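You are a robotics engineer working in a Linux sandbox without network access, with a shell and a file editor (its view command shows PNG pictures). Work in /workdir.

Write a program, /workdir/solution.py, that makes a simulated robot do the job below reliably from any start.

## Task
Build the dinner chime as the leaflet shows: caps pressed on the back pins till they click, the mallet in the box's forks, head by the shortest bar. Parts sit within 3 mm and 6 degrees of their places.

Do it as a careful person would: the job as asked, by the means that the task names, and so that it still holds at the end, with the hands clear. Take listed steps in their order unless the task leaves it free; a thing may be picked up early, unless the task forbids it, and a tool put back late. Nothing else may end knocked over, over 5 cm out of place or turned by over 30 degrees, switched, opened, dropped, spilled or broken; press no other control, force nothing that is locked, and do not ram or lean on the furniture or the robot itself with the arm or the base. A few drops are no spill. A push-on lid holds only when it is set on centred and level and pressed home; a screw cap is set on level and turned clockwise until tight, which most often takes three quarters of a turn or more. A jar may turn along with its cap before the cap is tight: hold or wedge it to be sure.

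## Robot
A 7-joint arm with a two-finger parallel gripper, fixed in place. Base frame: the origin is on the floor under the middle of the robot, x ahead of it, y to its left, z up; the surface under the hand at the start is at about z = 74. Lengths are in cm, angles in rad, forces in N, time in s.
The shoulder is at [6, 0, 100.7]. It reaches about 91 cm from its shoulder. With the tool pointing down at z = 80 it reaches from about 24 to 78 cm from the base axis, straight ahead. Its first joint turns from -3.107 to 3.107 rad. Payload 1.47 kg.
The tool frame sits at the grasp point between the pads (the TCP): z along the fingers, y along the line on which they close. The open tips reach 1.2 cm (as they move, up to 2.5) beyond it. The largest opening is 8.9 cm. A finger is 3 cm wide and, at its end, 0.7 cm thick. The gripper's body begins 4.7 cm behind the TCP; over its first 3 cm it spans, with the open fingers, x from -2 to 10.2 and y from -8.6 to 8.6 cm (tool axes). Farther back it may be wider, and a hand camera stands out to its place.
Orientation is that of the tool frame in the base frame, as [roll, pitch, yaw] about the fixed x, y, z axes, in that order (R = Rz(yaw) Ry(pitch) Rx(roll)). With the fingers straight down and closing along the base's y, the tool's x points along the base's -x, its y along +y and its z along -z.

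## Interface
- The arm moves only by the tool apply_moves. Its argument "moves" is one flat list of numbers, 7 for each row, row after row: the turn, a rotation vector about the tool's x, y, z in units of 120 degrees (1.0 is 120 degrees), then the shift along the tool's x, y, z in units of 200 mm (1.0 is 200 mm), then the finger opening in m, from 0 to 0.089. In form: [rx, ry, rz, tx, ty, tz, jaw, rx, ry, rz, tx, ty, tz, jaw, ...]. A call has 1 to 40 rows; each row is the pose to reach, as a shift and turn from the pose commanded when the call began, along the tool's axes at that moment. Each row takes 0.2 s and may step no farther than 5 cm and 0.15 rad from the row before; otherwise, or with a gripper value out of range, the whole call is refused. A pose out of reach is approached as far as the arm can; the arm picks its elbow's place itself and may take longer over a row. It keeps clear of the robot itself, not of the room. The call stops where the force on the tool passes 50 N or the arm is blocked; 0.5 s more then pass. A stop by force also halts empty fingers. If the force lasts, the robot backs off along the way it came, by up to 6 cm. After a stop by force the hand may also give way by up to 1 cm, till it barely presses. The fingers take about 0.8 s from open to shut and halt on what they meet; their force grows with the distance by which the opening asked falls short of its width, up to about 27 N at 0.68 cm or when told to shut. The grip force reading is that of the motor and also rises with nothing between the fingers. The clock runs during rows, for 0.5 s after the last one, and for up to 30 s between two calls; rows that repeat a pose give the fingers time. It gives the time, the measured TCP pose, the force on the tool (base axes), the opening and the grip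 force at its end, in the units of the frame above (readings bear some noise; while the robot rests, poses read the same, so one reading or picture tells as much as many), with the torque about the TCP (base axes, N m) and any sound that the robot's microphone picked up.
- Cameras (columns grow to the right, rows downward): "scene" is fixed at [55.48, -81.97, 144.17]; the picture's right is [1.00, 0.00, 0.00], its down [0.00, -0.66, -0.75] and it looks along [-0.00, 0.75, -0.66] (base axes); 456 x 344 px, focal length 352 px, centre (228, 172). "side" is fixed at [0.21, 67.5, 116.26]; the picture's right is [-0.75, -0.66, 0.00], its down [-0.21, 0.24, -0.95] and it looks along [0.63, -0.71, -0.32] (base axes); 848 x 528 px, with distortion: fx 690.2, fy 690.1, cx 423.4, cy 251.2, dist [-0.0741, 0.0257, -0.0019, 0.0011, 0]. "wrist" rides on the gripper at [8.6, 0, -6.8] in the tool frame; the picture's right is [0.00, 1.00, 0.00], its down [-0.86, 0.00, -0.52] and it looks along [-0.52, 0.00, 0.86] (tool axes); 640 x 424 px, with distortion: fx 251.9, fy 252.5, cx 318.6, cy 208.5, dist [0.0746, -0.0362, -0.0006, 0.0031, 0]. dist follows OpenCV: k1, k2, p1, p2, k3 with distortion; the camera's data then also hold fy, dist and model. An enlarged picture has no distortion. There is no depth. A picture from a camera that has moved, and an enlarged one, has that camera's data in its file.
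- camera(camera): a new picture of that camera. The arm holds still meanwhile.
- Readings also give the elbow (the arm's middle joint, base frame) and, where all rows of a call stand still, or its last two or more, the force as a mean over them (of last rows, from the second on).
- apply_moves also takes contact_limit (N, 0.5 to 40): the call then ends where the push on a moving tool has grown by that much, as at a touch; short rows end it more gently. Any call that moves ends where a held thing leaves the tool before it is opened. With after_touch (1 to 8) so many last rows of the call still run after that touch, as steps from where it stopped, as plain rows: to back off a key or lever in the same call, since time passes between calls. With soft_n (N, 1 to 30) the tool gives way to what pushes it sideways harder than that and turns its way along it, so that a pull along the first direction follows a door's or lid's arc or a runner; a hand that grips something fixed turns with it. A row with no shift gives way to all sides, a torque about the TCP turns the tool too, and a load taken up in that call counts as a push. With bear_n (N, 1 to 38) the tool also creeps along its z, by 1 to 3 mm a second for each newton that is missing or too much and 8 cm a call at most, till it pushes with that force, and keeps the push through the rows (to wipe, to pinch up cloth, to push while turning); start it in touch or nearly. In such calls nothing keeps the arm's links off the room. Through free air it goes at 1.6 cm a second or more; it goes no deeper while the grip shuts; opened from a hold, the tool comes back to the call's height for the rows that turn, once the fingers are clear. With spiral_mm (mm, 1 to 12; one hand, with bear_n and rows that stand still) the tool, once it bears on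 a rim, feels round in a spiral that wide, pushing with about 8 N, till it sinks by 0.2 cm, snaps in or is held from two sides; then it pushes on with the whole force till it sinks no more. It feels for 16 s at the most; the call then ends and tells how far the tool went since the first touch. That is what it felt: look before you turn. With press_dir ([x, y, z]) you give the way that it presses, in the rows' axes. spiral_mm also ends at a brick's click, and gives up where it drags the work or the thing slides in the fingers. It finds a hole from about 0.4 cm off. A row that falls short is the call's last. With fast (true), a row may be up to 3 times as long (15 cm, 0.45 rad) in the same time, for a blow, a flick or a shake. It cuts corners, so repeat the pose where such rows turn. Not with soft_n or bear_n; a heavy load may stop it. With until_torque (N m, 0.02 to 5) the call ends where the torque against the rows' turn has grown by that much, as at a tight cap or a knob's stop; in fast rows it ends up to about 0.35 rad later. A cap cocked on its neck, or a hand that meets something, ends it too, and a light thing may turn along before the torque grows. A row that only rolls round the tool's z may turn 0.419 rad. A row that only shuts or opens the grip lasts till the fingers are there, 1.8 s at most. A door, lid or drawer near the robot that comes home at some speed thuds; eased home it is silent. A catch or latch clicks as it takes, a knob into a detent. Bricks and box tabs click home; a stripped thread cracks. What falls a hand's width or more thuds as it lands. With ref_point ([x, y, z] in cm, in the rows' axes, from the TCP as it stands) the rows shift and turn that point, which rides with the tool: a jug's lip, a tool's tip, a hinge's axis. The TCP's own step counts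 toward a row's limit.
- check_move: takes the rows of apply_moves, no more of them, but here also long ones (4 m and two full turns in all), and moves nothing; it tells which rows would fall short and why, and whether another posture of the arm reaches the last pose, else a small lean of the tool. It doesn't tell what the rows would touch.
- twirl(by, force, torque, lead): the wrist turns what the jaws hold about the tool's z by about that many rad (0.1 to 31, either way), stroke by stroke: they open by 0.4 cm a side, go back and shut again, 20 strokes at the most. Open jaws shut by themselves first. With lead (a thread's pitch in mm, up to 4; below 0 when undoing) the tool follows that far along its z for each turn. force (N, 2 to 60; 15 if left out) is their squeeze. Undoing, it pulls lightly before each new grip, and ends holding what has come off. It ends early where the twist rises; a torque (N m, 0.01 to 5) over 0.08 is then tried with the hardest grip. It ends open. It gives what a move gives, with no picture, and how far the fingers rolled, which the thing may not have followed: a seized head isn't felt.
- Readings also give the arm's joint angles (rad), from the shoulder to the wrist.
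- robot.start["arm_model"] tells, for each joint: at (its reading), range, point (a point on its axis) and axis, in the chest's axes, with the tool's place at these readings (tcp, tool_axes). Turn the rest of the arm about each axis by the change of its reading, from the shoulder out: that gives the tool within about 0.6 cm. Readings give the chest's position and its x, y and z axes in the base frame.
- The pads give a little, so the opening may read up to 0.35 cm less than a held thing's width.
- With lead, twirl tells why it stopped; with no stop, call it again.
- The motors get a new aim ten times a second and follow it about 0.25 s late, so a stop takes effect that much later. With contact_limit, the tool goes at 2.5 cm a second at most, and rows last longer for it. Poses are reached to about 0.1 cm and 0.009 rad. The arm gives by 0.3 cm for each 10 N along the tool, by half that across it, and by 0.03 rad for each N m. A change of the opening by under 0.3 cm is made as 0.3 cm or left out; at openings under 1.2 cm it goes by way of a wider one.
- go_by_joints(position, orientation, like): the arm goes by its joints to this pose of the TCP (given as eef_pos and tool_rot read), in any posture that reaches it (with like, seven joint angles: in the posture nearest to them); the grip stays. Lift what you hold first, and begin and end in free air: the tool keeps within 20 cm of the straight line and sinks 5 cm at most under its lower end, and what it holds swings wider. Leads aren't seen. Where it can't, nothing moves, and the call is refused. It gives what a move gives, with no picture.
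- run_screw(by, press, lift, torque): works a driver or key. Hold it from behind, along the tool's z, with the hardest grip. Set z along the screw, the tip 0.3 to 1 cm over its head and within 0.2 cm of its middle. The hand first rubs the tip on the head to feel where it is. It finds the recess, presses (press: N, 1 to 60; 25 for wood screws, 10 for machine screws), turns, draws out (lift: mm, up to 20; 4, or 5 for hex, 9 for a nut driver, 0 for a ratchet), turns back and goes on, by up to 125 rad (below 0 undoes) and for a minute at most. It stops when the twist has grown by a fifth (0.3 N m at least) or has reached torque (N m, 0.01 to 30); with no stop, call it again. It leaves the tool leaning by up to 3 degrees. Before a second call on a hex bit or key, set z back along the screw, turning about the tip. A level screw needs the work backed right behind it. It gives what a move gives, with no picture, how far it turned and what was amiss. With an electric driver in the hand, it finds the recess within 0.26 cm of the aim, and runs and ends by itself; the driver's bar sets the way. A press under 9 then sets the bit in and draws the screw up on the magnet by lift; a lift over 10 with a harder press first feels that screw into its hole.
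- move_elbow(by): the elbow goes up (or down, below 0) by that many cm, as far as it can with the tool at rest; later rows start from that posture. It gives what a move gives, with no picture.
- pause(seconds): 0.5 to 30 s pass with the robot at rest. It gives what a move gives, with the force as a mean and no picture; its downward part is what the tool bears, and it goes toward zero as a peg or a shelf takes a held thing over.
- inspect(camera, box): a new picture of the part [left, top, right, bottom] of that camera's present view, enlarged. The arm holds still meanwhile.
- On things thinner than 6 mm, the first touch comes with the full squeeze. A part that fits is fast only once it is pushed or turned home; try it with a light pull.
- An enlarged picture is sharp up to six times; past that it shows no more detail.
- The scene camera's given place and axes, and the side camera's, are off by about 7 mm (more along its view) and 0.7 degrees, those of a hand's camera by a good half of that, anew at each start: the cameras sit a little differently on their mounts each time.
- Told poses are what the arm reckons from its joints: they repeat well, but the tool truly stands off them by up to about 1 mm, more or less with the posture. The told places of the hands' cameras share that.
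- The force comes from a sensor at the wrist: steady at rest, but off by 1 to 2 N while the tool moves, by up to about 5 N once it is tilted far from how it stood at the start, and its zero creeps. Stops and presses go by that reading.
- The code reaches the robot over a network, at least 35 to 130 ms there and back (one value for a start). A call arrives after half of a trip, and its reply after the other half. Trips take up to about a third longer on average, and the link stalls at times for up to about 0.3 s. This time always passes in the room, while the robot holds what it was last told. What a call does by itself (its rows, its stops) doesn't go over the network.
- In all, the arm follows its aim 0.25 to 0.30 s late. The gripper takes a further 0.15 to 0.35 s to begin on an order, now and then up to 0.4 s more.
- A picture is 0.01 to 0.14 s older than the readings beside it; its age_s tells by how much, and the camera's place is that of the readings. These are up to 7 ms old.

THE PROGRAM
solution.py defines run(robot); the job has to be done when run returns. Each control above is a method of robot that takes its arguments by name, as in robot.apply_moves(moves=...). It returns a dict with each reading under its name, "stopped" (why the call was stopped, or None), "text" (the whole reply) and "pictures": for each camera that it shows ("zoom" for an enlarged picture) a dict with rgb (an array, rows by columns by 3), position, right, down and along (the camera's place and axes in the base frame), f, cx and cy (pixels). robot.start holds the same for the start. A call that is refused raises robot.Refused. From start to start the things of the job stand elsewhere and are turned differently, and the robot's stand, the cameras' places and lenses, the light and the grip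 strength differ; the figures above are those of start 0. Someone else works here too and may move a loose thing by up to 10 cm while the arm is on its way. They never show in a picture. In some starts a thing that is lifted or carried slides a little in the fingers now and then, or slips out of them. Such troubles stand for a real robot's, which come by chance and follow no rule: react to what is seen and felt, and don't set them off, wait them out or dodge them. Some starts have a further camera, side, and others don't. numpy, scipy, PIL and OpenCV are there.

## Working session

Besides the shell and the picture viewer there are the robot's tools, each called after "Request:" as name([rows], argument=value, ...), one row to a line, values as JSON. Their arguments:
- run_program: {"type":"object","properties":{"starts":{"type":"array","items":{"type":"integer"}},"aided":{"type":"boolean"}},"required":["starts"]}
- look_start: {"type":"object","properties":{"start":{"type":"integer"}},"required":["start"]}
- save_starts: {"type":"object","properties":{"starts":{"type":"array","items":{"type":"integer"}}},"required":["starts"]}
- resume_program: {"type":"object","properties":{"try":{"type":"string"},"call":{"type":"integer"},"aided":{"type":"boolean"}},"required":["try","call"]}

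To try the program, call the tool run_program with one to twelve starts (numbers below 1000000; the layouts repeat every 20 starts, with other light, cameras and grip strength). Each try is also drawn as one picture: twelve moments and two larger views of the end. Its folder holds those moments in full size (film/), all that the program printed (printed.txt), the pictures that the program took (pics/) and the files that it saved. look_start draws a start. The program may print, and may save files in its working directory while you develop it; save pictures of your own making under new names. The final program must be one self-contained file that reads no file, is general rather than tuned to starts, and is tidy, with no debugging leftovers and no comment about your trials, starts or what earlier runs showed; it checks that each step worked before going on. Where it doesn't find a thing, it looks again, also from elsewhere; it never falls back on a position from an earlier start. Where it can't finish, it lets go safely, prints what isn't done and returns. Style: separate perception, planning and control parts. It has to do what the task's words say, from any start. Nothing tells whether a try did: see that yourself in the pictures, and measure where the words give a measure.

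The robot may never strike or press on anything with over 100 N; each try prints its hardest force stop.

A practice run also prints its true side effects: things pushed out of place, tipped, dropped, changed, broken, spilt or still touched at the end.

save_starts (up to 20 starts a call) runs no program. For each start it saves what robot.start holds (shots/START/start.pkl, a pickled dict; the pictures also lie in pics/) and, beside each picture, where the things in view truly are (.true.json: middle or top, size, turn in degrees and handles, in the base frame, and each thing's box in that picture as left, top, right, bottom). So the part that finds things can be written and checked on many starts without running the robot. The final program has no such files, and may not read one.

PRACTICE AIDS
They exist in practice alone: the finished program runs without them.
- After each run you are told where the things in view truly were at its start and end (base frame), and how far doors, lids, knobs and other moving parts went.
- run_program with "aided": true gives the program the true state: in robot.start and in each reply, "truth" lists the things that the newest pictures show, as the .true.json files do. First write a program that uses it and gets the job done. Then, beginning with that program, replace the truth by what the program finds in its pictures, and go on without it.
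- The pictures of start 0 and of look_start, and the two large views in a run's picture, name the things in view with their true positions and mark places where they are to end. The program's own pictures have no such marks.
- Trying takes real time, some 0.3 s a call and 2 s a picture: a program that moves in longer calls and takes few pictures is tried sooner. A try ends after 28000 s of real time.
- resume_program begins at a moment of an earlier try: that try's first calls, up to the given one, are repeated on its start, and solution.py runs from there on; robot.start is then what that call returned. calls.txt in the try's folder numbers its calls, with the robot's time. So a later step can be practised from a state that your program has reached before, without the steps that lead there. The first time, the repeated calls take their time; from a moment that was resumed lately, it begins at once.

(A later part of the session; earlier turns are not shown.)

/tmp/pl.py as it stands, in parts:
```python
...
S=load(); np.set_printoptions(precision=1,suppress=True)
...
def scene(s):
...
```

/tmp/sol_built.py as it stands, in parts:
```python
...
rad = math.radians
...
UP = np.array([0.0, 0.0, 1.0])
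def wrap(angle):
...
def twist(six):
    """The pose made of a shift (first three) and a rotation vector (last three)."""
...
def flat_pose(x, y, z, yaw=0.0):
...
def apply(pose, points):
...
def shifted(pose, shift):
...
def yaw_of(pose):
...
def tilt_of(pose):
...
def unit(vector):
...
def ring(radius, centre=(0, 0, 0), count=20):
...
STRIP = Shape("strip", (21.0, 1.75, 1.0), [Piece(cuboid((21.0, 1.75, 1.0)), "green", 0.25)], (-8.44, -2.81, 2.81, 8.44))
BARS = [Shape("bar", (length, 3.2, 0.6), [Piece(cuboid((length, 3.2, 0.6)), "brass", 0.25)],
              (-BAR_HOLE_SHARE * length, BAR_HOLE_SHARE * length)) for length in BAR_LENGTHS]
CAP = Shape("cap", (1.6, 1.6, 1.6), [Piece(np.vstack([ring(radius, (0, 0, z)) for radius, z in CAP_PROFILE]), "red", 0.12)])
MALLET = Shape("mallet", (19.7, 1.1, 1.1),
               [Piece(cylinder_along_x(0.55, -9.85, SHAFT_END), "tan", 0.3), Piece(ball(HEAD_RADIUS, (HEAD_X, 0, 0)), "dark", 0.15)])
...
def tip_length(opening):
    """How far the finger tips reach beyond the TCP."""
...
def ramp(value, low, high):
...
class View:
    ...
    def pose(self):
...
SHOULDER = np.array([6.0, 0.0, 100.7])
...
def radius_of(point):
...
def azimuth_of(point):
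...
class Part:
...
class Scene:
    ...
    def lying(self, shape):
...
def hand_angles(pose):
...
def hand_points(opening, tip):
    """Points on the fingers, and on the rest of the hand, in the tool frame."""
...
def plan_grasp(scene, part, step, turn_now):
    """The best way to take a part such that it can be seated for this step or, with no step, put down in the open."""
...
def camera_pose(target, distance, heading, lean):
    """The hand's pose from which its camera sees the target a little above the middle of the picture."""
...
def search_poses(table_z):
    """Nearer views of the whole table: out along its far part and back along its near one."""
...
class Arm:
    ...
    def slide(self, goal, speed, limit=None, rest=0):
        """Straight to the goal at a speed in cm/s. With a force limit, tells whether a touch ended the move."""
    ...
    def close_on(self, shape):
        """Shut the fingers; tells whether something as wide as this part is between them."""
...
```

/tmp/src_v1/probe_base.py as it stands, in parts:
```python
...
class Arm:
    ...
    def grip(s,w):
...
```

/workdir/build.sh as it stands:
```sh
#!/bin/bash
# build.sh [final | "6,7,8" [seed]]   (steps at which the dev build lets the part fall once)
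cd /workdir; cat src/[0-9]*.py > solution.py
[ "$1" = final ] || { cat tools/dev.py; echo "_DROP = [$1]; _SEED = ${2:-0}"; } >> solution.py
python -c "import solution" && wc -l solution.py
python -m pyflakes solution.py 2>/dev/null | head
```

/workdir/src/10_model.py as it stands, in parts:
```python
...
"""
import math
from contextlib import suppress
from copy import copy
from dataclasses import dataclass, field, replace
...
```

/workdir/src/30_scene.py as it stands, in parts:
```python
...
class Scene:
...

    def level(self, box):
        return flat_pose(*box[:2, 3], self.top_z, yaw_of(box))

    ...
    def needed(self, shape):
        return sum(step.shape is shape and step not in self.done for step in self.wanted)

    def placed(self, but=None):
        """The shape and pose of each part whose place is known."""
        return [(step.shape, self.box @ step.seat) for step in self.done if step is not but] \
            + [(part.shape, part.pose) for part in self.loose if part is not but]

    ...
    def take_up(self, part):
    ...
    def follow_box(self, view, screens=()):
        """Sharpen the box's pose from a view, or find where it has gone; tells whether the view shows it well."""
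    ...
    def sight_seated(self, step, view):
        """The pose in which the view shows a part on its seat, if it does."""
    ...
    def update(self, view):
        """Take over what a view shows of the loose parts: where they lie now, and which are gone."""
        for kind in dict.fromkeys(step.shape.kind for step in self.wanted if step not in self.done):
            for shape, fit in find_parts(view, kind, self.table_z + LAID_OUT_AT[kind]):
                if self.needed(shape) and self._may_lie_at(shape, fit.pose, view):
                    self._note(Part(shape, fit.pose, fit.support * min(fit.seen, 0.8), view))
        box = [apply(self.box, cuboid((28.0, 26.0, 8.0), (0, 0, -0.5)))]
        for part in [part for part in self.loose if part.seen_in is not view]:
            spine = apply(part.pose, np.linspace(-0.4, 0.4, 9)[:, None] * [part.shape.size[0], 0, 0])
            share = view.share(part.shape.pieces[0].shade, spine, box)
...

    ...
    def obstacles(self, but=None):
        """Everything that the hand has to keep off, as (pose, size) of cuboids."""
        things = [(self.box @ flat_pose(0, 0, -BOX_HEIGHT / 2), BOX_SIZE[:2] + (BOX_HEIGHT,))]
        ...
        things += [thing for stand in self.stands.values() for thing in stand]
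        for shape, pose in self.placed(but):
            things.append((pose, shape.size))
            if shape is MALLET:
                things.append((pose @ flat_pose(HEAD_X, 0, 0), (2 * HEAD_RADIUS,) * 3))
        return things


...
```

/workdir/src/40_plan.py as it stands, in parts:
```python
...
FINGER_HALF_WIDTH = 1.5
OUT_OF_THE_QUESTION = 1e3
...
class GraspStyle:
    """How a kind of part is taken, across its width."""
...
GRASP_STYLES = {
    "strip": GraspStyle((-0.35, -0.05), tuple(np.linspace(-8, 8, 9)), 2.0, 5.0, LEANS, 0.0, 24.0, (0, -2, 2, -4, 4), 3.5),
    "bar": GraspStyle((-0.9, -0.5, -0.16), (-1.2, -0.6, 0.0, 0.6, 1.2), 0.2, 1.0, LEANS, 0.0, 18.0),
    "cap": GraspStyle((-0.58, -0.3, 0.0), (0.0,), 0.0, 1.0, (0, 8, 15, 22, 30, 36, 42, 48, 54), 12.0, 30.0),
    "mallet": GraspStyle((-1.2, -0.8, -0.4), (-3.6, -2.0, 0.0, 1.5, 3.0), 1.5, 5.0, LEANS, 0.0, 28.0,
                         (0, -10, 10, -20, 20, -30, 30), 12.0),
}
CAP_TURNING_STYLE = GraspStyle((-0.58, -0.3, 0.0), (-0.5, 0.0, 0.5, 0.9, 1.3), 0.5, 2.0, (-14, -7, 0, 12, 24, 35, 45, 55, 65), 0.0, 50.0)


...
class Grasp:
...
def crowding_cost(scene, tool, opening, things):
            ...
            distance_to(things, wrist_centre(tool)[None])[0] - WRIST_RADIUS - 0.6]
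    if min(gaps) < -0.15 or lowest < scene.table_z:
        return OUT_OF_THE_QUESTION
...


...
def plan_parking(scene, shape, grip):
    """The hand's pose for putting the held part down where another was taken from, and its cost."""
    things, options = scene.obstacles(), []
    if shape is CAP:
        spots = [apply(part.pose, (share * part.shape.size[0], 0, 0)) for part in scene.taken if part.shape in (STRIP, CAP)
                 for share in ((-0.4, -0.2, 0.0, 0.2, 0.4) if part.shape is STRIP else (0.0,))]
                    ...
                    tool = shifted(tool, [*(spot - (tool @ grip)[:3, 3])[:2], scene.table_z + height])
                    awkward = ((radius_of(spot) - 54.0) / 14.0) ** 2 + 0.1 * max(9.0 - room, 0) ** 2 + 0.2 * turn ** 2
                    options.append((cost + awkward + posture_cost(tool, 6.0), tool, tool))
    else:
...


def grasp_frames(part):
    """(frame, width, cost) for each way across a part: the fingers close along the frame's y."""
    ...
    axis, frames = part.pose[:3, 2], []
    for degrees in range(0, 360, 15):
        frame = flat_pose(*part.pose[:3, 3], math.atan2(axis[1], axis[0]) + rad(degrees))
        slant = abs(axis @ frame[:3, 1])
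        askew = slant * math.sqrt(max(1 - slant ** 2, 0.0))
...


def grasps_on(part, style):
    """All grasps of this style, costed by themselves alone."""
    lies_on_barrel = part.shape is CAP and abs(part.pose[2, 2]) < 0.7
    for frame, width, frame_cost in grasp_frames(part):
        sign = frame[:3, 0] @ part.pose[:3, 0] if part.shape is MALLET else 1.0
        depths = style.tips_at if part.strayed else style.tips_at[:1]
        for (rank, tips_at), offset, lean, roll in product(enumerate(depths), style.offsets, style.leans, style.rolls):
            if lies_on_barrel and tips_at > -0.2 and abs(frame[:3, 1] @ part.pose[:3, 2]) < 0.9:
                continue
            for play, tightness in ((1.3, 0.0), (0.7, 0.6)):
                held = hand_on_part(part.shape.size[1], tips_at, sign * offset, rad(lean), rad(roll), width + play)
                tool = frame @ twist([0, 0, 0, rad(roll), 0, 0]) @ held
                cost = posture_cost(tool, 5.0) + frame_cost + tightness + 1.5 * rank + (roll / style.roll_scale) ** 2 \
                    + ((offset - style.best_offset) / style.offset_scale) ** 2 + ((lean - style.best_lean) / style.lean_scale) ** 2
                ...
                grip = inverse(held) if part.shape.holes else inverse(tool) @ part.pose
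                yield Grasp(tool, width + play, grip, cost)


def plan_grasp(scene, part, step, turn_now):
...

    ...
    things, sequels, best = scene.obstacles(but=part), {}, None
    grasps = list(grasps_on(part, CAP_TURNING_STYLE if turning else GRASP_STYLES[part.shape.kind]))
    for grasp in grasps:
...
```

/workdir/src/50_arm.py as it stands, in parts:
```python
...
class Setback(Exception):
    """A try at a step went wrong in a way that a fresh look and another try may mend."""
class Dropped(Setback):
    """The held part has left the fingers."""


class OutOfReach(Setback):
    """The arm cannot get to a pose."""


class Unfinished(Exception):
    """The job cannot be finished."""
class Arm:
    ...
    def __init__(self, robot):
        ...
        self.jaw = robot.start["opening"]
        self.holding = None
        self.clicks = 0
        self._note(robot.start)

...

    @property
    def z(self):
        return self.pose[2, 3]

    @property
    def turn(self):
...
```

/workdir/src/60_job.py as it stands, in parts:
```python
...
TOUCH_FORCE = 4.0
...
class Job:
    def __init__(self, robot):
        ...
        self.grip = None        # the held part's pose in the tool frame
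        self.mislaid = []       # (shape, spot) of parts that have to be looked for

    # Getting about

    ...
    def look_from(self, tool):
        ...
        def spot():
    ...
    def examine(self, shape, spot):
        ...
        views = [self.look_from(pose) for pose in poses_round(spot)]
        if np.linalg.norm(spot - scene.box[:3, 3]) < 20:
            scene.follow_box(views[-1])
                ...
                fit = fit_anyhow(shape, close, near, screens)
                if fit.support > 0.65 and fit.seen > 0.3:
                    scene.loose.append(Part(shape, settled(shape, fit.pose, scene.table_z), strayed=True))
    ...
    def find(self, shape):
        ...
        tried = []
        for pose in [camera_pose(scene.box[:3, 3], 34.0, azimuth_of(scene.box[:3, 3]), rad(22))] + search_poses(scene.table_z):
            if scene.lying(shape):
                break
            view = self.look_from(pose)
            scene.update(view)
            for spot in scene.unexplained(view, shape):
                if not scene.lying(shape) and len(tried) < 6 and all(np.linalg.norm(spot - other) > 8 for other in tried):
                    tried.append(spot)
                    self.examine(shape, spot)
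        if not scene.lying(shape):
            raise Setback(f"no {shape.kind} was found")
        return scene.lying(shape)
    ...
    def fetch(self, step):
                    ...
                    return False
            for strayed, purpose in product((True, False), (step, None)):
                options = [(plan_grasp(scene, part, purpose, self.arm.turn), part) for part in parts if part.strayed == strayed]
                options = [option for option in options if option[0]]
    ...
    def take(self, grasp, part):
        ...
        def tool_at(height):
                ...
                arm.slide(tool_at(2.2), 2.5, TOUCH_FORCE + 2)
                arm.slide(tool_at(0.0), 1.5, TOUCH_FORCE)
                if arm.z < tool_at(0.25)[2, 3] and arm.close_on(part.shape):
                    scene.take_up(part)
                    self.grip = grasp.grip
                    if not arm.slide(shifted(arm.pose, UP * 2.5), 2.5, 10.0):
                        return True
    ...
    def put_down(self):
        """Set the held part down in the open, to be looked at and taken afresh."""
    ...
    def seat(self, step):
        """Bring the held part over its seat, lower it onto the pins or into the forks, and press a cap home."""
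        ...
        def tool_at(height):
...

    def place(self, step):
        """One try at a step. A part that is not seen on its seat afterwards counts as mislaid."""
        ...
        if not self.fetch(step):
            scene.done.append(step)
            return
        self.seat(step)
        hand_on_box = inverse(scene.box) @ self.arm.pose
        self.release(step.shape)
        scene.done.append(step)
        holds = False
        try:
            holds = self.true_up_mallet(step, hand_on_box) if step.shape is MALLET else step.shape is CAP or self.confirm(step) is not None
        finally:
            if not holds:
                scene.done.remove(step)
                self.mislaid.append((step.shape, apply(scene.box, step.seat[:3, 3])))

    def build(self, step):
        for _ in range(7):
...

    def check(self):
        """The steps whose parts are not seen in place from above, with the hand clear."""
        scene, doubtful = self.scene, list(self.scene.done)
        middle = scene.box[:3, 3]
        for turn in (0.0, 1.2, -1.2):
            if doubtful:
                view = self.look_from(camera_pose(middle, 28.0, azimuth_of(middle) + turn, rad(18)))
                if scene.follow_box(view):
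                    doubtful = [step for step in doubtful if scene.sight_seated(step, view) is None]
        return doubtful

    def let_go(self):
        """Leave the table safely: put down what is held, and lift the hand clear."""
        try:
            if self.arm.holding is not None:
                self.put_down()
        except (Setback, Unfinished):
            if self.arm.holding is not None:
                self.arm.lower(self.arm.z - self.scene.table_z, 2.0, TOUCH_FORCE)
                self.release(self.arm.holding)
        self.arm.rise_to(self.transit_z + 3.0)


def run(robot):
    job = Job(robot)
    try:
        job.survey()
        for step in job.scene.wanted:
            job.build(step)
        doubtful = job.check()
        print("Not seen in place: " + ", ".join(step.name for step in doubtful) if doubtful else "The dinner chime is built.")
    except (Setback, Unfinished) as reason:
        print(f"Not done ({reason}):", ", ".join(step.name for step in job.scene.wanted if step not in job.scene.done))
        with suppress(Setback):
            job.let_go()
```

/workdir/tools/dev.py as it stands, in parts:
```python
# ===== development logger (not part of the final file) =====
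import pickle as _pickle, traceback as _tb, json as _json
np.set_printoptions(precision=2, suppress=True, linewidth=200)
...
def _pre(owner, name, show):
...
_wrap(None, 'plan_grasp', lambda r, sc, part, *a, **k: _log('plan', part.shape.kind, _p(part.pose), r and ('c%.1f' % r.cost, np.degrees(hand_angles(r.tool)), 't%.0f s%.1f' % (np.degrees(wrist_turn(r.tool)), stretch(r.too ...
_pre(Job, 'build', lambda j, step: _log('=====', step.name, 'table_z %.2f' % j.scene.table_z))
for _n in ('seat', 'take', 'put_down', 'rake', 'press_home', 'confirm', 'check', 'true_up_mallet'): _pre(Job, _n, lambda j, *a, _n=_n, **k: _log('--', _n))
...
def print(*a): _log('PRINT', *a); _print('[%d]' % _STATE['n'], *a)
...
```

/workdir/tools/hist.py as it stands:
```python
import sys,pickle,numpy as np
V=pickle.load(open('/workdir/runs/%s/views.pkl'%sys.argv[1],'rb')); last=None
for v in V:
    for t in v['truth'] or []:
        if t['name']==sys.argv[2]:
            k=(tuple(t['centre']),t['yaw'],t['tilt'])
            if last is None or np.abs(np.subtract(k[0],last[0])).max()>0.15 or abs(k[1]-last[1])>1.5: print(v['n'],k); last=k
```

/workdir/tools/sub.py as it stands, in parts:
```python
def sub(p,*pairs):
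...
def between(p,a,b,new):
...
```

```bash
cd /workdir && grep -v "fit_from\|aligned" runs/017_start45/log.txt | awk -F'[][ ]' '$2>=789 && $2<=799 || $2>=814 && $2<=823' | cut -c1-220; python tools/hist.py 017_start45 "pin cap" | sed -n 1,3p | cut -c1-200; cat /tmp/pl.py
```

```text
[789 1189s] lumps [(array([ 43.08, -29.  ,  75.19]), 96)]
[789 1189s] anyhow (43.07 -29.05 74.89|-7.2 85.0 -135.7) tilt 85 sup 0.71 seen 1.00 err 0.53
[789 1189s]    TRUE pin cap [43.0, -28.9, 74.8] tilt 87 yaw -46.0
[789 1189s] plan cap (43.07 -29.05 74.87|128.5 90.0 0.0) None
[789 1189s] plan cap (43.07 -29.05 74.87|128.5 90.0 0.0) ('c2.2', array([51.48, 65.  ,  0.  ]), 't92 s47.5', '(-0.75 0.00 2.77|180.0 -25.0 180.0)')
[789 1189s] -- take
[790 1195s]    apply 17  [41.69, -30.77, 87.06] F [0.3, 0.3, 0.4] o 4.87 g 0.1 J -0.5 1.9 1.1 1.7 -2.6 e122 
[791 1195s] update 791 c2(74.1 -40.1 q0.76) n 3
[792 1195s] follow cap (43.05 -29.04 74.87|0.0 -0.0 -0.3) <-0.02 0.01 -0.00|0.0 -0.0 -0.3> sup 0.78 seen 1.00 err 0.58 sd [0.07 0.08 0.2  0.11 0.11 0.81]
[793 1200s]    apply 18 {'contact_limit': 6.0} [41.58, -30.7, 79.51] F [0.3, 0.3, 0.4] o 2.88 g 0.1 J -0.5 1.8 1.2 1.7 -2.7 e119 
[794 1200s] update 794  n 3
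[794 1200s] follow cap (43.03 -29.03 74.86|0.0 -0.0 2.0) <-0.03 0.01 -0.00|0.0 -0.0 2.0> sup 0.91 seen 1.00 err 0.59 sd [0.21 0.23 0.2  0.11 0.11 2.67]
[795 1201s]    apply 2 {'contact_limit': 6.0} [41.65, -30.71, 78.94] F [0.1, 0.4, 0.3] o 2.88 g 0.1 J -0.5 1.8 1.2 1.7 -2.7 e118 
[796 1203s]    apply 8 {'contact_limit': 4.0} [41.76, -30.82, 76.68] F [0.1, 0.1, 0.5] o 2.88 g 0.0 J -0.5 1.8 1.2 1.7 -2.8 e117 
[797 1204s]    apply 1  [41.76, -30.82, 76.69] F [0.4, 0.3, 0.5] o 0.0 g 23.1 J -0.5 1.8 1.2 1.7 -2.8 e117 
[798 1206s]    apply 1  [41.76, -30.82, 76.69] F [0.3, 0.2, 0.5] o 2.88 g 0.0 J -0.5 1.8 1.2 1.7 -2.8 e117 
[798 1206s] -- examine cap [ 43.03 -29.03  74.86]
[799 1208s]    apply 5  [41.73, -30.78, 87.09] F [0.5, 0.4, 0.4] o 2.88 g 0.0 J -0.5 1.8 1.1 1.7 -2.6 e122 
[814 1222s] lumps [(array([ 44.84, -27.74,  75.18]), 92)]
[814 1222s] anyhow (44.83 -27.67 74.87|2.7 88.0 87.8) tilt 88 sup 0.70 seen 1.00 err 0.59
[814 1222s]    TRUE pin cap [44.7, -27.5, 74.8] tilt 87 yaw 176.0
[814 1222s] plan cap (44.83 -27.67 74.87|-85.1 90.0 0.0) None
[814 1222s] plan cap (44.83 -27.67 74.87|-85.1 90.0 0.0) ('c2.2', array([-94.9,  65. ,  -0. ]), 't-62 s35.7', '(-0.75 0.00 2.77|180.0 -25.0 -180.0)')
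[814 1222s] -- take
[815 1229s]    apply 21  [45.01, -25.46, 87.08] F [-0.1, 0.7, 0.6] o 4.83 g 0.0 J -0.3 2.4 -1.3 1.1 2.5 e128 
[816 1229s] update 816 c2(74.3 -40.0 q0.80) m20(53.9 -43.7 q0.71) n 3
[817 1229s] follow cap (44.83 -27.55 74.87|-0.0 0.0 0.0) <0.00 0.13 -0.00|-0.0 0.0 0.0> sup 0.79 seen 1.00 err 0.53 sd [0.06 0.07 0.2  0.11 0.11 0.79]
[818 1234s]    apply 18 {'contact_limit': 6.0} [44.95, -25.39, 79.58] F [-0.2, 0.8, 0.6] o 2.83 g 0.0 J -0.3 2.3 -1.4 1.0 2.7 e125 
[819 1234s] update 819 m20(54.0 -43.8 q0.74) n 3
[819 1234s] follow cap (44.84 -27.53 74.87|-0.0 0.0 -1.3) <0.01 0.02 -0.00|-0.0 0.0 -1.3> sup 0.84 seen 1.00 err 0.60 sd [0.19 0.26 0.2  0.11 0.11 2.9 ]
[820 1235s]    apply 2 {'contact_limit': 6.0} [45.07, -25.39, 78.8] F [0.0, 0.7, 0.9] o 2.83 g 0.0 J -0.3 2.3 -1.4 1.0 2.7 e124 
[821 1237s]    apply 7 {'contact_limit': 4.0} [44.99, -25.4, 76.77] F [0.1, 0.9, 0.5] o 2.83 g 0.0 J -0.3 2.3 -1.4 1.0 2.7 e123 
[822 1238s]    apply 1  [44.98, -25.39, 76.76] F [0.1, 0.8, 0.7] o 0.0 g 22.9 J -0.3 2.3 -1.4 1.0 2.7 e123 
[823 1240s]    apply 1  [44.98, -25.39, 76.77] F [-0.1, 0.8, 0.6] o 2.88 g 0.0 J -0.3 2.3 -1.4 1.0 2.7 e123 
[823 1240s] -- examine cap [ 44.84 -27.53  74.87]
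3 ((59.1, -31.2, 74.8), -69.0, 0)
3 ((54.0, -36.1, 74.8), -66.0, 0)
3 ((59.5, -38.3, 74.8), -87.0, 0)
import sys; sys.path.insert(0,'/workdir/tools')
from data import *
import time
S=load(); np.set_printoptions(precision=1,suppress=True)
names={'cushion strip':S.STRIP,'pin cap':S.CAP,'mallet':S.MALLET,'longest chime bar':S.BARS[0],'long chime bar':S.BARS[1],'short chime bar':S.BARS[2],'shortest chime bar':S.BARS[3]}
def scene(s):
    T=truth(s); sc=S.Scene(S.leaflet_steps())
    t=[t for t in T if t['name']=='sound box'][0]; sc.box=S.flat_pose(*t['centre'][:2],78.4,np.radians(t['yaw']))
    for t in T:
        sh=names.get(t['name'])
        if sh: sc.loose.append(S.Part(sh,S.flat_pose(*t['centre'][:2],74+S.LAID_OUT_AT[sh.kind],np.radians(t['yaw']+(90 if sh.kind=='bar' else 0)))))
    sc._note_stands(); return sc
if __name__=='__main__':
  for s in range(20):
    sc=scene(s); o=[]; t0=time.time()
    for st in sc.wanted:
        G=[(S.plan_grasp(sc,p,st,0.),p) for p in sc.lying(st.shape)]; G=[g for g in G if g[0]]
        if not G:
            p=sc.lying(st.shape)[0]; r=S.plan_rake(sc,p); o.append(st.shape.kind+':NONE '+str(r and (r[0][:3,3],np.degrees(S.hand_angles(r[0])),S.stretch(r[0]))))
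        else:
            g,p=min(G,key=lambda g:g[0].cost); h,l,r=np.degrees(S.hand_angles(g.tool))
            if g.cost>1.8: o.append('%s c%.1f l%.0f r%.0f t%.0f x%.1f w%.1f s%.1f'%(st.shape.kind,g.cost,l,r,np.degrees(S.wrist_turn(g.tool)),g.grip[0,3],g.opening,S.stretch(g.tool)))
        sc.take_up(p); sc.done.append(st)
    if o: print(s,'%.0fs'%(time.time()-t0),' | '.join(o))
```

```bash
cd /workdir && python /tmp/pl.py > /tmp/pl_before.txt 2>&1; cat > /tmp/e1.py <<'E'
from sub import *
sub('src/30_scene.py',
("""        for shape, pose in self.placed(but):
            things.append((pose, shape.size))
""","""        for shape, pose in self.placed(but):
            under = pose[2, 3] - self.table_z if tilt_of(pose) < rad(2) else 0.0
            things.append((shifted(pose, -UP * under / 2), np.add(shape.size, UP * under)))
"""),
('''"""Everything that the hand has to keep off, as (pose, size) of cuboids."""''','''"""Everything that the hand has to keep off, as (pose, size) of cuboids. It cannot get under a part either."""'''))
sub('src/40_plan.py',
("""CAP_TURNING_STYLE = GraspStyle((-0.58, -0.3, 0.0), (-0.5, 0.0, 0.5, 0.9, 1.3), 0.5, 2.0, (-14, -7, 0, 12, 24, 35, 45, 55, 65), 0.0, 50.0)
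""","""CAP_TURNING_STYLE = GraspStyle((-0.58, -0.35, -0.15, 0.1), (-0.5, -0.25, 0.0, 0.25, 0.5, 0.9, 1.3), 0.5, 2.0,
                               (-14, -7, 0, 12, 24, 35, 45, 55, 65), 0.0, 50.0)
"""),
("    if min(gaps) < -0.15 or lowest","    if min(gaps) < 0.0 or lowest"),
("""                    awkward = ((radius_of(spot) - 54.0) / 14.0) ** 2 + 0.1 * max(9.0 - room, 0) ** 2 + 0.2 * turn ** 2
""","""                    inward = max(-(tool @ grip)[:2, 2] @ unit(spot[:2] - SHOULDER[:2]), 0.0)
                    awkward = ((radius_of(spot) - 54.0) / 14.0) ** 2 + 0.1 * max(9.0 - room, 0) ** 2 + 0.2 * turn ** 2 + 4.0 * inward
"""),
('''    """The hand's pose for putting the held part down where another was taken from, and its cost."""''',
 '''    """The hand's pose for putting the held part down where another was taken from, and its cost.

    A cap that will lie on its side should not point at the robot, for the wrist could not stand it up from there.
    """'''),
('''def grasp_frames(part):''','''def grasp_frames(part, box_yaw):'''),
("""    for degrees in range(0, 360, 15):
        frame = flat_pose(*part.pose[:3, 3], math.atan2(axis[1], axis[0]) + rad(degrees))
""","""    for heading in [*math.atan2(axis[1], axis[0]) + np.radians(np.arange(0, 360, 15)), *box_yaw + np.radians([0, 90, 180, 270])]:
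        frame = flat_pose(*part.pose[:3, 3], heading)
"""),
('''def grasps_on(part, style):
    """All grasps of this style, costed by themselves alone."""
    lies_on_barrel = part.shape is CAP and abs(part.pose[2, 2]) < 0.7
    for frame, width, frame_cost in grasp_frames(part):
''','''def looseness_cost(grip):
    """How little of a cap's side, or of its ends if it is taken by those, comes between the pads."""
    x, _, z = apply(grip, ring(0.5, count=8) if abs(grip[1, 2]) > 0.7 else np.linspace(-0.8, 0.5, 14)[:, None] * UP).T
    share = ramp(np.minimum(FINGER_HALF_WIDTH - np.abs(x), tip_length(CAP.size[1]) - z), 0.0, 0.3).mean()
    return 25.0 * max(0.7 - share, 0) ** 2 if share > 0.03 else OUT_OF_THE_QUESTION


def grasps_on(part, style, box_yaw):
    """All grasps of this style, costed by themselves alone."""
    for frame, width, frame_cost in grasp_frames(part, box_yaw):
'''),
("""            if lies_on_barrel and tips_at > -0.2 and abs(frame[:3, 1] @ part.pose[:3, 2]) < 0.9:
                continue
""",""),
("""frame_cost + tightness + 1.5 * rank""","frame_cost + tightness + rank"),
("""                yield Grasp(tool, width + play, grip, cost)
""","""                yield Grasp(tool, width + play, grip, cost + (looseness_cost(grip) if style is CAP_TURNING_STYLE else 0.0))
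"""),
("""CAP_TURNING_STYLE if turning else GRASP_STYLES[part.shape.kind]))""","""CAP_TURNING_STYLE if turning else GRASP_STYLES[part.shape.kind], yaw_of(scene.box)))"""),
)
sub('src/60_job.py',
("fit.support > 0.65 and fit.seen > 0.3","fit.support > 0.55 and fit.seen > 0.3"),
("""                arm.slide(tool_at(0.0), 1.5, TOUCH_FORCE)
                if arm.z < tool_at(0.25)[2, 3] and arm.close_on(part.shape):
                    scene.take_up(part)
                    self.grip = grasp.grip
""","""                if arm.slide(tool_at(0.0), 1.5, TOUCH_FORCE):
                    arm.slide(shifted(arm.pose, UP * 0.08), 1.0)
                short = arm.z - tool_at(0.0)[2, 3]
                if short < (0.6 if part.strayed else 0.33) and arm.close_on(part.shape):
                    scene.take_up(part)
                    self.grip = shifted(grasp.grip, -max(short - 0.1, 0.0) * arm.pose[2, :3])
"""),
)
E
PYTHONPATH=tools python /tmp/e1.py && ./build.sh && python /tmp/pl.py > /tmp/pl_after.txt 2>&1; diff <(sed 's/ [0-9]*s / /' /tmp/pl_before.txt) <(sed 's/ [0-9]*s / /' /tmp/pl_after.txt) | cut -c1-330
```

```text
1941 solution.py
```

```bash
cd /workdir && cat > /tmp/pk.py <<'E'
exec(open('/tmp/pl.py').read().split("if __name__")[0])
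rng=np.random.default_rng(0)
for s in range(0,20,3):
    sc=scene(s)
    for st in sc.wanted[:6]:
        sc.take_up(sc.lying(st.shape)[0]); sc.done.append(st)
    out=[]
    for name,att in (('up',[0,0,0]),('along',[np.pi/2,0,0]),('across',[0,np.pi/2,0]),('diag',None)):
        x=rng.choice([-5.6,0,5.6])+rng.uniform(-.3,.3)*(att is not None); y=rng.uniform(-0.5,3.5)
        R=S.twist([0,0,0,*att]) if att is not None else S.flat_pose(0,0,0,0.7)@S.twist([0,0,0,np.pi/2,0,0])
        p=S.Part(S.CAP,sc.box@S.flat_pose(x,y,0.8)@R,strayed=True); sc.loose.append(p); t0=time.time()
        g=S.plan_grasp(sc,p,sc.wanted[6],0.) or S.plan_grasp(sc,p,None,0.)
        out.append('%s:%s %.0fs'%(name,g and 'c%.1f l%.0f h%.0f z%.2f'%(g.cost,np.degrees(S.hand_angles(g.tool)[1]),np.degrees(S.wrap(S.yaw_of(g.tool)-S.yaw_of(sc.box))),S.apply(g.tool,S.hand_points(1.6,2.54)[0])[:,2].min()-p.pose[2,3]),time.time()-t0))
        sc.loose.remove(p)
    print(s,' | '.join(out))
E
python /tmp/pk.py
```

```text
0 up:c15.6 l35 h15 z0.09 17s | along:c14.3 l45 h-180 z-0.59 12s | across:c7.9 l55 h-180 z-0.59 6s | diag:c28.6 l24 h-5 z0.09 14s
3 up:c3.8 l22 h0 z-0.01 2s | along:c15.9 l35 h0 z-0.59 12s | across:c14.2 l35 h0 z-0.59 12s | diag:c20.5 l35 h0 z-0.59 16s
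6 up:c3.6 l36 h0 z-0.31 2s | along:c13.8 l45 h-180 z-0.59 12s | across:None 15s | diag:c19.4 l35 h0 z-0.59 14s
9 up:c6.7 l30 h-17 z-0.01 2s | along:c13.8 l45 h-180 z-0.59 12s | across:c9.6 l45 h-180 z-0.59 8s | diag:c19.4 l35 h-180 z-0.59 15s
12 up:c3.4 l30 h0 z-0.01 2s | along:c13.8 l45 h-0 z-0.59 12s | across:c7.9 l55 h-180 z-0.59 6s | diag:c28.6 l24 h175 z0.09 15s
15 up:c4.3 l30 h0 z-0.01 2s | along:c14.2 l45 h-180 z-0.59 13s | across:c8.2 l45 h-180 z-0.59 7s | diag:c20.5 l35 h0 z-0.59 16s
18 up:c4.8 l36 h0 z-0.31 2s | along:c14.1 l35 h0 z-0.59 12s | across:None 14s | diag:c28.6 l24 h-5 z0.09 16s
```

```bash
cd /workdir && cat > /tmp/e2.py <<'E'
from sub import *
sub('src/10_model.py',("import math\nfrom contextlib","import math\nfrom collections import Counter\nfrom contextlib"))
sub('src/30_scene.py',
('''    def placed(self, but=None):''','''    def is_free(self, step):
        """Whether a seated part could be taken off again."""
        if step.shape is STRIP:
            return not any(other.shape in BARS for other in self.done)
        if step.shape in BARS:
            return not any(other.shape is CAP and abs(other.seat[0, 3] - step.seat[0, 3]) < 1.0 for other in self.done)
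        return step.shape is MALLET

    def near_box(self, point):
        return np.linalg.norm(point - self.box[:3, 3]) < 20.0

    def placed(self, but=None):'''))
sub('src/50_arm.py',
('''    """The held part has left the fingers."""
''','''    """The held part has left the fingers."""

    def __init__(self, shape):
        super().__init__(f"a {shape.kind} slipped out of the fingers")
        self.shape = shape
'''),
("""            self.holding = None
            raise Dropped("it slipped out of the fingers")
""","""            shape, self.holding = self.holding, None
            raise Dropped(shape)
"""))
sub('src/60_job.py',
("""        self.mislaid = []       # (shape, spot) of parts that have to be looked for
""","""        self.mislaid = []       # (shape, spot) of parts that have to be looked for
        self.disturbed = False  # the fingers have been after a stray among the seated parts
"""),
("if np.linalg.norm(spot - scene.box[:3, 3]) < 20:","if scene.near_box(spot):"),
("""        for pose in [camera_pose(scene.box[:3, 3], 34.0, azimuth_of(scene.box[:3, 3]), rad(22))] + search_poses(scene.table_z):
            if scene.lying(shape):
                break
""","""        for pose in 2 * [camera_pose(scene.box[:3, 3], 34.0, azimuth_of(scene.box[:3, 3]), rad(22)), *search_poses(scene.table_z)]:
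            if scene.lying(shape):
                break
"""),
("""                if not scene.lying(shape) and len(tried) < 6 and all(np.linalg.norm(spot - other) > 8 for other in tried):
""","""                if not scene.lying(shape) and sum(np.linalg.norm(spot - other) < 8.0 for other in tried) < 2:
"""),
("""            raise Setback(f"no {shape.kind} was found")""","""            raise Unfinished(f"no {shape.kind} was found")"""),
("""            for strayed, purpose in product((True, False), (step, None)):
""","""            self.disturbed |= any(part.strayed and scene.near_box(part.pose[:3, 3]) for part in parts)
            for strayed, purpose in product((True, False), (step, None)):
"""),
("""            scene.done.append(step)
            return
        self.seat(step)
""","""            scene.done.append(step)
            return
        if step.shape is CAP and self.disturbed:
            self.disturbed = False
            if any(other not in scene.done for other in self.check()):
                raise Setback("a bar has come off its pins")
        self.seat(step)
"""),
("""            if not holds:
                scene.done.remove(step)
                self.mislaid.append((step.shape, apply(scene.box, step.seat[:3, 3])))
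""","""            if not holds:
                self.reopen(step)
"""),
('''    def place(self, step):''','''    def reopen(self, step):
        self.scene.done.remove(step)
        self.mislaid.append((step.shape, apply(self.scene.box, step.seat[:3, 3])))

    def place(self, step):'''))
between('src/60_job.py','    def build(self, step):','    def let_go(self):','''    def check(self):
        """The steps whose parts are not seen in place from above. Those that can be done over are opened again."""
        scene, doubtful = self.scene, list(self.scene.done)
        for turn in (0.0, 1.2, -1.2):
            if doubtful:
                middle = scene.box[:3, 3]
                view = self.look_from(camera_pose(middle, 28.0, azimuth_of(middle) + turn, rad(18)))
                if scene.follow_box(view):
                    doubtful = [step for step in doubtful if scene.sight_seated(step, view) is None]
        for step in filter(scene.is_free, doubtful):
            self.reopen(step)
        return doubtful

    def build(self):
        """Work through the steps in their order; returns those that are done but not seen in place at the end."""
        scene, tries = self.scene, Counter()
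        while True:
            step = scene.open_steps[0]
            tries[step] += 1
            if tries[step] > 7:
                raise Unfinished(f"the {step.name} could not be seated")
            try:
                if self.arm.holding is not None:
                    self.put_down()
                self.place(step)
            except Dropped as drop:
                print(f"{step.name}: {drop}")
                self.mislaid.append((drop.shape, np.append(apply(self.arm.pose, self.grip[:3, 3])[:2], scene.table_z + 2.0)))
            except Setback as setback:
                print(f"{step.name}: {setback}")
            if not scene.open_steps:
                doubtful = self.check()
                if not scene.open_steps:
                    return doubtful

''')
sub('src/60_job.py',
("""        for step in job.scene.wanted:
            job.build(step)
        doubtful = job.check()
""","""        doubtful = job.build()
"""),
("for step in job.scene.wanted if step not in job.scene.done))","for step in job.scene.open_steps))"))
sub('src/30_scene.py',
("""    def level(self, box):""","""    @property
    def open_steps(self):
        return [step for step in self.wanted if step not in self.done]

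    def level(self, box):"""),
("return sum(step.shape is shape and step not in self.done for step in self.wanted)","return sum(step.shape is shape for step in self.open_steps)"),
("dict.fromkeys(step.shape.kind for step in self.wanted if step not in self.done)","dict.fromkeys(step.shape.kind for step in self.open_steps)"))
sub('tools/dev.py',("_pre(Job, 'build',","_pre(Job, 'place',"),("import pickle as _pickle,","import warnings as _w; _w.simplefilter('ignore', UserWarning)\nimport pickle as _pickle,"))
E
cat tools/sub.py; PYTHONPATH=tools python /tmp/e2.py && ./build.sh "6,7,8,9" 1 && sed -n '/def reopen/,$p' src/60_job.py | head -40; grep -n "as_euler" src/*.py
```

```text
def sub(p,*pairs):
    p='/workdir/'+p; s=open(p).read()
    for a,b in pairs:
        assert s.count(a)==1,(p,s.count(a),a)
        s=s.replace(a,b)
    open(p,'w').write(s)
def between(p,a,b,new):
    p='/workdir/'+p; s=open(p).read(); i=s.index(a); j=len(s) if b is None else s.index(b,i+1)
    open(p,'w').write(s[:i]+new+s[j:])
1979 solution.py
    def reopen(self, step):
        self.scene.done.remove(step)
        self.mislaid.append((step.shape, apply(self.scene.box, step.seat[:3, 3])))

    def place(self, step):
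        """One try at a step. A part that is not seen on its seat afterwards counts as mislaid."""
        scene = self.scene
        if not self.fetch(step):
            scene.done.append(step)
            return
        if step.shape is CAP and self.disturbed:
            self.disturbed = False
            if any(other not in scene.done for other in self.check()):
                raise Setback("a bar has come off its pins")
        self.seat(step)
        hand_on_box = inverse(scene.box) @ self.arm.pose
        self.release(step.shape)
        scene.done.append(step)
        holds = False
        try:
            holds = self.true_up_mallet(step, hand_on_box) if step.shape is MALLET else step.shape is CAP or self.confirm(step) is not None
        finally:
            if not holds:
                self.reopen(step)

    def check(self):
        """The steps whose parts are not seen in place from above. Those that can be done over are opened again."""
        scene, doubtful = self.scene, list(self.scene.done)
        for turn in (0.0, 1.2, -1.2):
            if doubtful:
                middle = scene.box[:3, 3]
                view = self.look_from(camera_pose(middle, 28.0, azimuth_of(middle) + turn, rad(18)))
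                if scene.follow_box(view):
                    doubtful = [step for step in doubtful if scene.sight_seated(step, view) is None]
        for step in filter(scene.is_free, doubtful):
            self.reopen(step)
        return doubtful

    def build(self):
        """Work through the steps in their order; returns those that are done but not seen in place at the end."""
src/40_plan.py:55:    roll, pitch, heading = Rotation.from_matrix(pose[:3, :3]).as_euler("xyz")
```

Request:
run_program(starts=[44,45,46,43], aided=true)

```text
start 44: the program ran to its end; ended at 689 s after 460 calls; force stops 0; side effects: none; picture: runs/018_start44/film.png
truly, at the start (base frame, cm): sound box middle [52.9, -46.8, 77.5], turned -138.0 degrees; cushion strip middle [34.5, -64.4, 74.5], turned 130.0 degrees; cushion strip middle [24.8, -31.6, 74.5], turned -118.0 degrees; longest chime bar middle [63.0, -17.0, 75.7], turned -142.0 degrees; long chime bar middle [71.8, -10.1, 75.7], turned -142.0 degrees; short chime bar middle [58.6, -20.5, 75.7], turned -142.0 degrees; shortest chime bar middle [67.4, -13.6, 75.7], turned -142.0 degrees; mallet middle [26.0, -79.5, 76.5], turned -84.0 degrees; pin cap middle [13.3, -62.6, 74.8], turned 78.0 degrees; pin cap middle [29.0, -50.5, 74.8], turned 0.0 degrees; pin cap middle [21.1, -55.5, 74.8], turned -26.0 degrees; pin cap middle [40.9, -77.7, 74.8], turned -156.0 degrees; mallet holder middle [26.0, -79.2, 75.6], turned -84.0 degrees
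truly, at the end (base frame, cm): sound box middle [52.8, -46.8, 77.5], turned -138.0 degrees; cushion strip middle [50.9, -44.6, 78.9], turned -132.0 degrees; cushion strip middle [56.7, -51.2, 78.9], turned 36.0 degrees; longest chime bar middle [60.0, -42.2, 79.7], turned -138.0 degrees; long chime bar middle [55.9, -46.0, 79.7], turned -138.0 degrees; short chime bar middle [51.8, -49.7, 79.7], turned -138.0 degrees; shortest chime bar middle [47.5, -53.4, 79.7], turned -139.0 degrees; mallet middle [45.6, -38.6, 80.3], turned -138.0 degrees; pin cap middle [59.0, -49.5, 81.0], turned -165.0 degrees; pin cap middle [63.6, -46.2, 81.0], turned -18.0 degrees; pin cap middle [54.5, -52.8, 81.0], turned 0.0 degrees; pin cap middle [50.0, -56.2, 81.0], turned -82.0 degrees; leaflet middle [68.8, -67.7, 87.3], turned -130.0 degrees; mallet holder middle [25.9, -79.2, 75.6], turned -84.0 degrees; bar rest middle [65.2, -15.3, 74.7], turned -142.0 degrees
[28] back cushion strip: a strip slipped out of the fingers
[167] cap of the longest bar: a cap slipped out of the fingers
[249] cap of the long bar: a cap slipped out of the fingers
[301] cap of the short bar: a cap slipped out of the fingers
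[388] cap of the shortest bar: a cap slipped out of the fingers
[460] The dinner chime is built.
t 689 calls 460 done 11

start 45: the program ran to its end; ended at 1465 s after 1080 calls; force stops 0; side effects: none; picture: runs/018_start45/film.png
truly, at the start (base frame, cm): sound box middle [66.9, -9.3, 77.5], turned 3.0 degrees; cushion strip middle [40.1, -21.2, 74.5], turned 111.0 degrees; cushion strip middle [74.6, -26.9, 74.5], turned 0.0 degrees; longest chime bar middle [52.2, 18.1, 75.7], turned -104.0 degrees; long chime bar middle [55.0, 29.0, 75.7], turned -104.0 degrees; short chime bar middle [50.9, 12.7, 75.7], turned -104.0 degrees; shortest chime bar middle [53.6, 23.5, 75.7], turned -104.0 degrees; mallet middle [53.8, -43.6, 76.5], turned 7.0 degrees; pin cap middle [59.1, -31.2, 74.8], turned -69.0 degrees; pin cap middle [54.0, -36.1, 74.8], turned -66.0 degrees; pin cap middle [59.5, -38.3, 74.8], turned -87.0 degrees; pin cap middle [73.9, -39.8, 74.8], turned -107.0 degrees; bar rest middle [52.9, 20.8, 74.7], turned -104.0 degrees
truly, at the end (base frame, cm): sound box middle [60.1, -17.6, 77.5], turned -6.0 degrees; cushion strip middle [60.7, -11.7, 78.9], turned 168.0 degrees; cushion strip middle [59.8, -20.4, 78.9], turned -1.0 degrees; longest chime bar middle [51.9, -15.2, 79.7], turned 174.0 degrees; long chime bar middle [57.5, -15.8, 79.7], turned 174.0 degrees; short chime bar middle [63.0, -16.3, 79.7], turned 173.0 degrees; shortest chime bar middle [68.5, -17.0, 79.7], turned -6.0 degrees; mallet middle [53.8, -43.6, 76.5], turned 7.0 degrees; pin cap middle [59.1, -31.2, 74.8], turned -69.0 degrees; pin cap middle [43.1, -29.2, 74.8], turned 129.0 degrees; pin cap middle [59.5, -38.3, 74.8], turned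 -87.0 degrees; pin cap middle [73.9, -39.8, 74.8], turned -107.0 degrees; mallet holder middle [53.5, -43.7, 75.6], turned 7.0 degrees
[82] long bar: a bar slipped out of the fingers
[161] cap of the longest bar: a cap slipped out of the fingers
[213] cap of the longest bar: a cap slipped out of the fingers
[407] cap of the longest bar: the part could not be taken
[575] cap of the longest bar: the part could not be taken
[743] cap of the longest bar: the part could not be taken
[911] cap of the longest bar: the part could not be taken
[1079] cap of the longest bar: the part could not be taken
[1079] Not done (the cap of the longest bar could not be seated): cap of the longest bar, cap of the long bar, cap of the short bar, cap of the shortest bar, mallet
t 1465 calls 1080 done 6

start 46: the program ran to its end; ended at 954 s after 668 calls; force stops 0; side effects: none; picture: runs/018_start46/film.png
truly, at the start (base frame, cm): sound box middle [61.7, -8.9, 77.5], turned -88.0 degrees; cushion strip middle [61.6, -25.2, 74.5], turned 0.0 degrees; cushion strip middle [51.3, -30.5, 74.5], turned -7.0 degrees; longest chime bar middle [54.6, 18.7, 75.7], turned -123.0 degrees; long chime bar middle [60.7, 28.0, 75.7], turned -123.0 degrees; short chime bar middle [51.5, 14.0, 75.7], turned -123.0 degrees; shortest chime bar middle [57.7, 23.3, 75.7], turned -123.0 degrees; mallet middle [67.7, -47.5, 76.5], turned -16.0 degrees; pin cap middle [56.1, -41.0, 74.8], turned -108.0 degrees; pin cap middle [57.6, -37.1, 74.8], turned -30.0 degrees; pin cap middle [71.5, -30.7, 74.8], turned -94.0 degrees; pin cap middle [81.0, -26.5, 74.8], turned -87.0 degrees; bar rest middle [56.1, 21.0, 74.7], turned -123.0 degrees
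truly, at the end (base frame, cm): sound box middle [61.7, -8.9, 77.5], turned -88.0 degrees; cushion strip middle [58.8, -9.0, 78.9], turned 97.0 degrees; cushion strip middle [67.7, -8.8, 78.9], turned 86.0 degrees; longest chime bar middle [63.0, -0.4, 79.7], turned -89.0 degrees; long chime bar middle [63.2, -6.0, 79.7], turned -89.0 degrees; short chime bar middle [63.3, -11.6, 79.7], turned -89.0 degrees; shortest chime bar middle [63.4, -17.2, 79.7], turned -89.0 degrees; mallet middle [50.8, -9.2, 80.3], turned -88.0 degrees; pin cap middle [67.4, -11.5, 81.0], turned -79.0 degrees; pin cap middle [68.2, -0.3, 81.0], turned 150.0 degrees; pin cap middle [67.8, -5.9, 81.0], turned -169.0 degrees; pin cap middle [67.0, -17.1, 81.0], turned -128.0 degrees; leaflet middle [90.9, -0.8, 87.3], turned -88.0 degrees; bar rest middle [56.1, 21.0, 74.7], turned -123.0 degrees; mallet holder middle [67.4, -47.4, 75.6], turned -16.0 degrees
[141] cap of the longest bar: a cap slipped out of the fingers
[352] cap of the longest bar: the part could not be taken
[403] cap of the long bar: a cap slipped out of the fingers
[477] cap of the long bar: a cap slipped out of the fingers
[555] cap of the short bar: a cap slipped out of the fingers
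[604] cap of the shortest bar: a cap slipped out of the fingers
[668] The dinner chime is built.
t 953 calls 668 done 11

start 43: the program ran to its end; ended at 811 s after 537 calls; force stops 0; side effects: none; picture: runs/018_start43/film.png
truly, at the start (base frame, cm): sound box middle [64.6, -6.6, 77.5], turned 17.0 degrees; cushion strip middle [37.3, -19.3, 74.5], turned -110.0 degrees; cushion strip middle [55.9, -31.5, 74.5], turned 5.0 degrees; longest chime bar middle [54.1, 22.2, 75.7], turned -101.0 degrees; long chime bar middle [56.3, 33.1, 75.7], turned -101.0 degrees; short chime bar middle [53.0, 16.7, 75.7], turned -101.0 degrees; shortest chime bar middle [55.2, 27.6, 75.7], turned -101.0 degrees; mallet middle [58.8, -44.9, 76.5], turned -7.0 degrees; pin cap middle [49.6, -37.3, 74.8], turned -81.0 degrees; pin cap middle [57.2, -39.4, 74.8], turned -90.0 degrees; pin cap middle [69.5, -31.0, 74.8], turned -20.0 degrees; pin cap middle [57.1, -26.4, 74.8], turned -168.0 degrees; bar rest middle [54.7, 24.9, 74.7], turned -101.0 degrees
truly, at the end (base frame, cm): sound box middle [64.6, -6.6, 77.5], turned 17.0 degrees; cushion strip middle [62.9, -1.0, 78.9], turned -168.0 degrees; cushion strip middle [65.5, -9.4, 78.9], turned 23.0 degrees; longest chime bar middle [56.1, -7.6, 79.7], turned -163.0 degrees; long chime bar middle [61.5, -6.1, 79.7], turned -163.0 degrees; short chime bar middle [66.8, -4.5, 79.7], turned -163.0 degrees; shortest chime bar middle [72.2, -2.8, 79.7], turned -163.0 degrees; mallet middle [67.9, -17.0, 80.3], turned 17.0 degrees; pin cap middle [71.1, 0.7, 81.0], turned -95.0 degrees; pin cap middle [54.6, -2.7, 81.0], turned -83.0 degrees; pin cap middle [60.1, -1.5, 81.0], turned 57.0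 degrees; pin cap middle [65.6, -0.4, 81.0], turned 21.0 degrees; leaflet middle [95.3, -5.2, 87.3], turned -96.0 degrees; bar rest middle [54.7, 24.9, 74.7], turned -101.0 degrees; mallet holder middle [58.5, -44.9, 75.6], turned -7.0 degrees
[165] cap of the longest bar: a cap slipped out of the fingers
[217] cap of the long bar: a cap slipped out of the fingers
[356] cap of the short bar: a cap slipped out of the fingers
[412] cap of the shortest bar: a cap slipped out of the fingers
[537] The dinner chime is built.
t 811 calls 537 done 11
```

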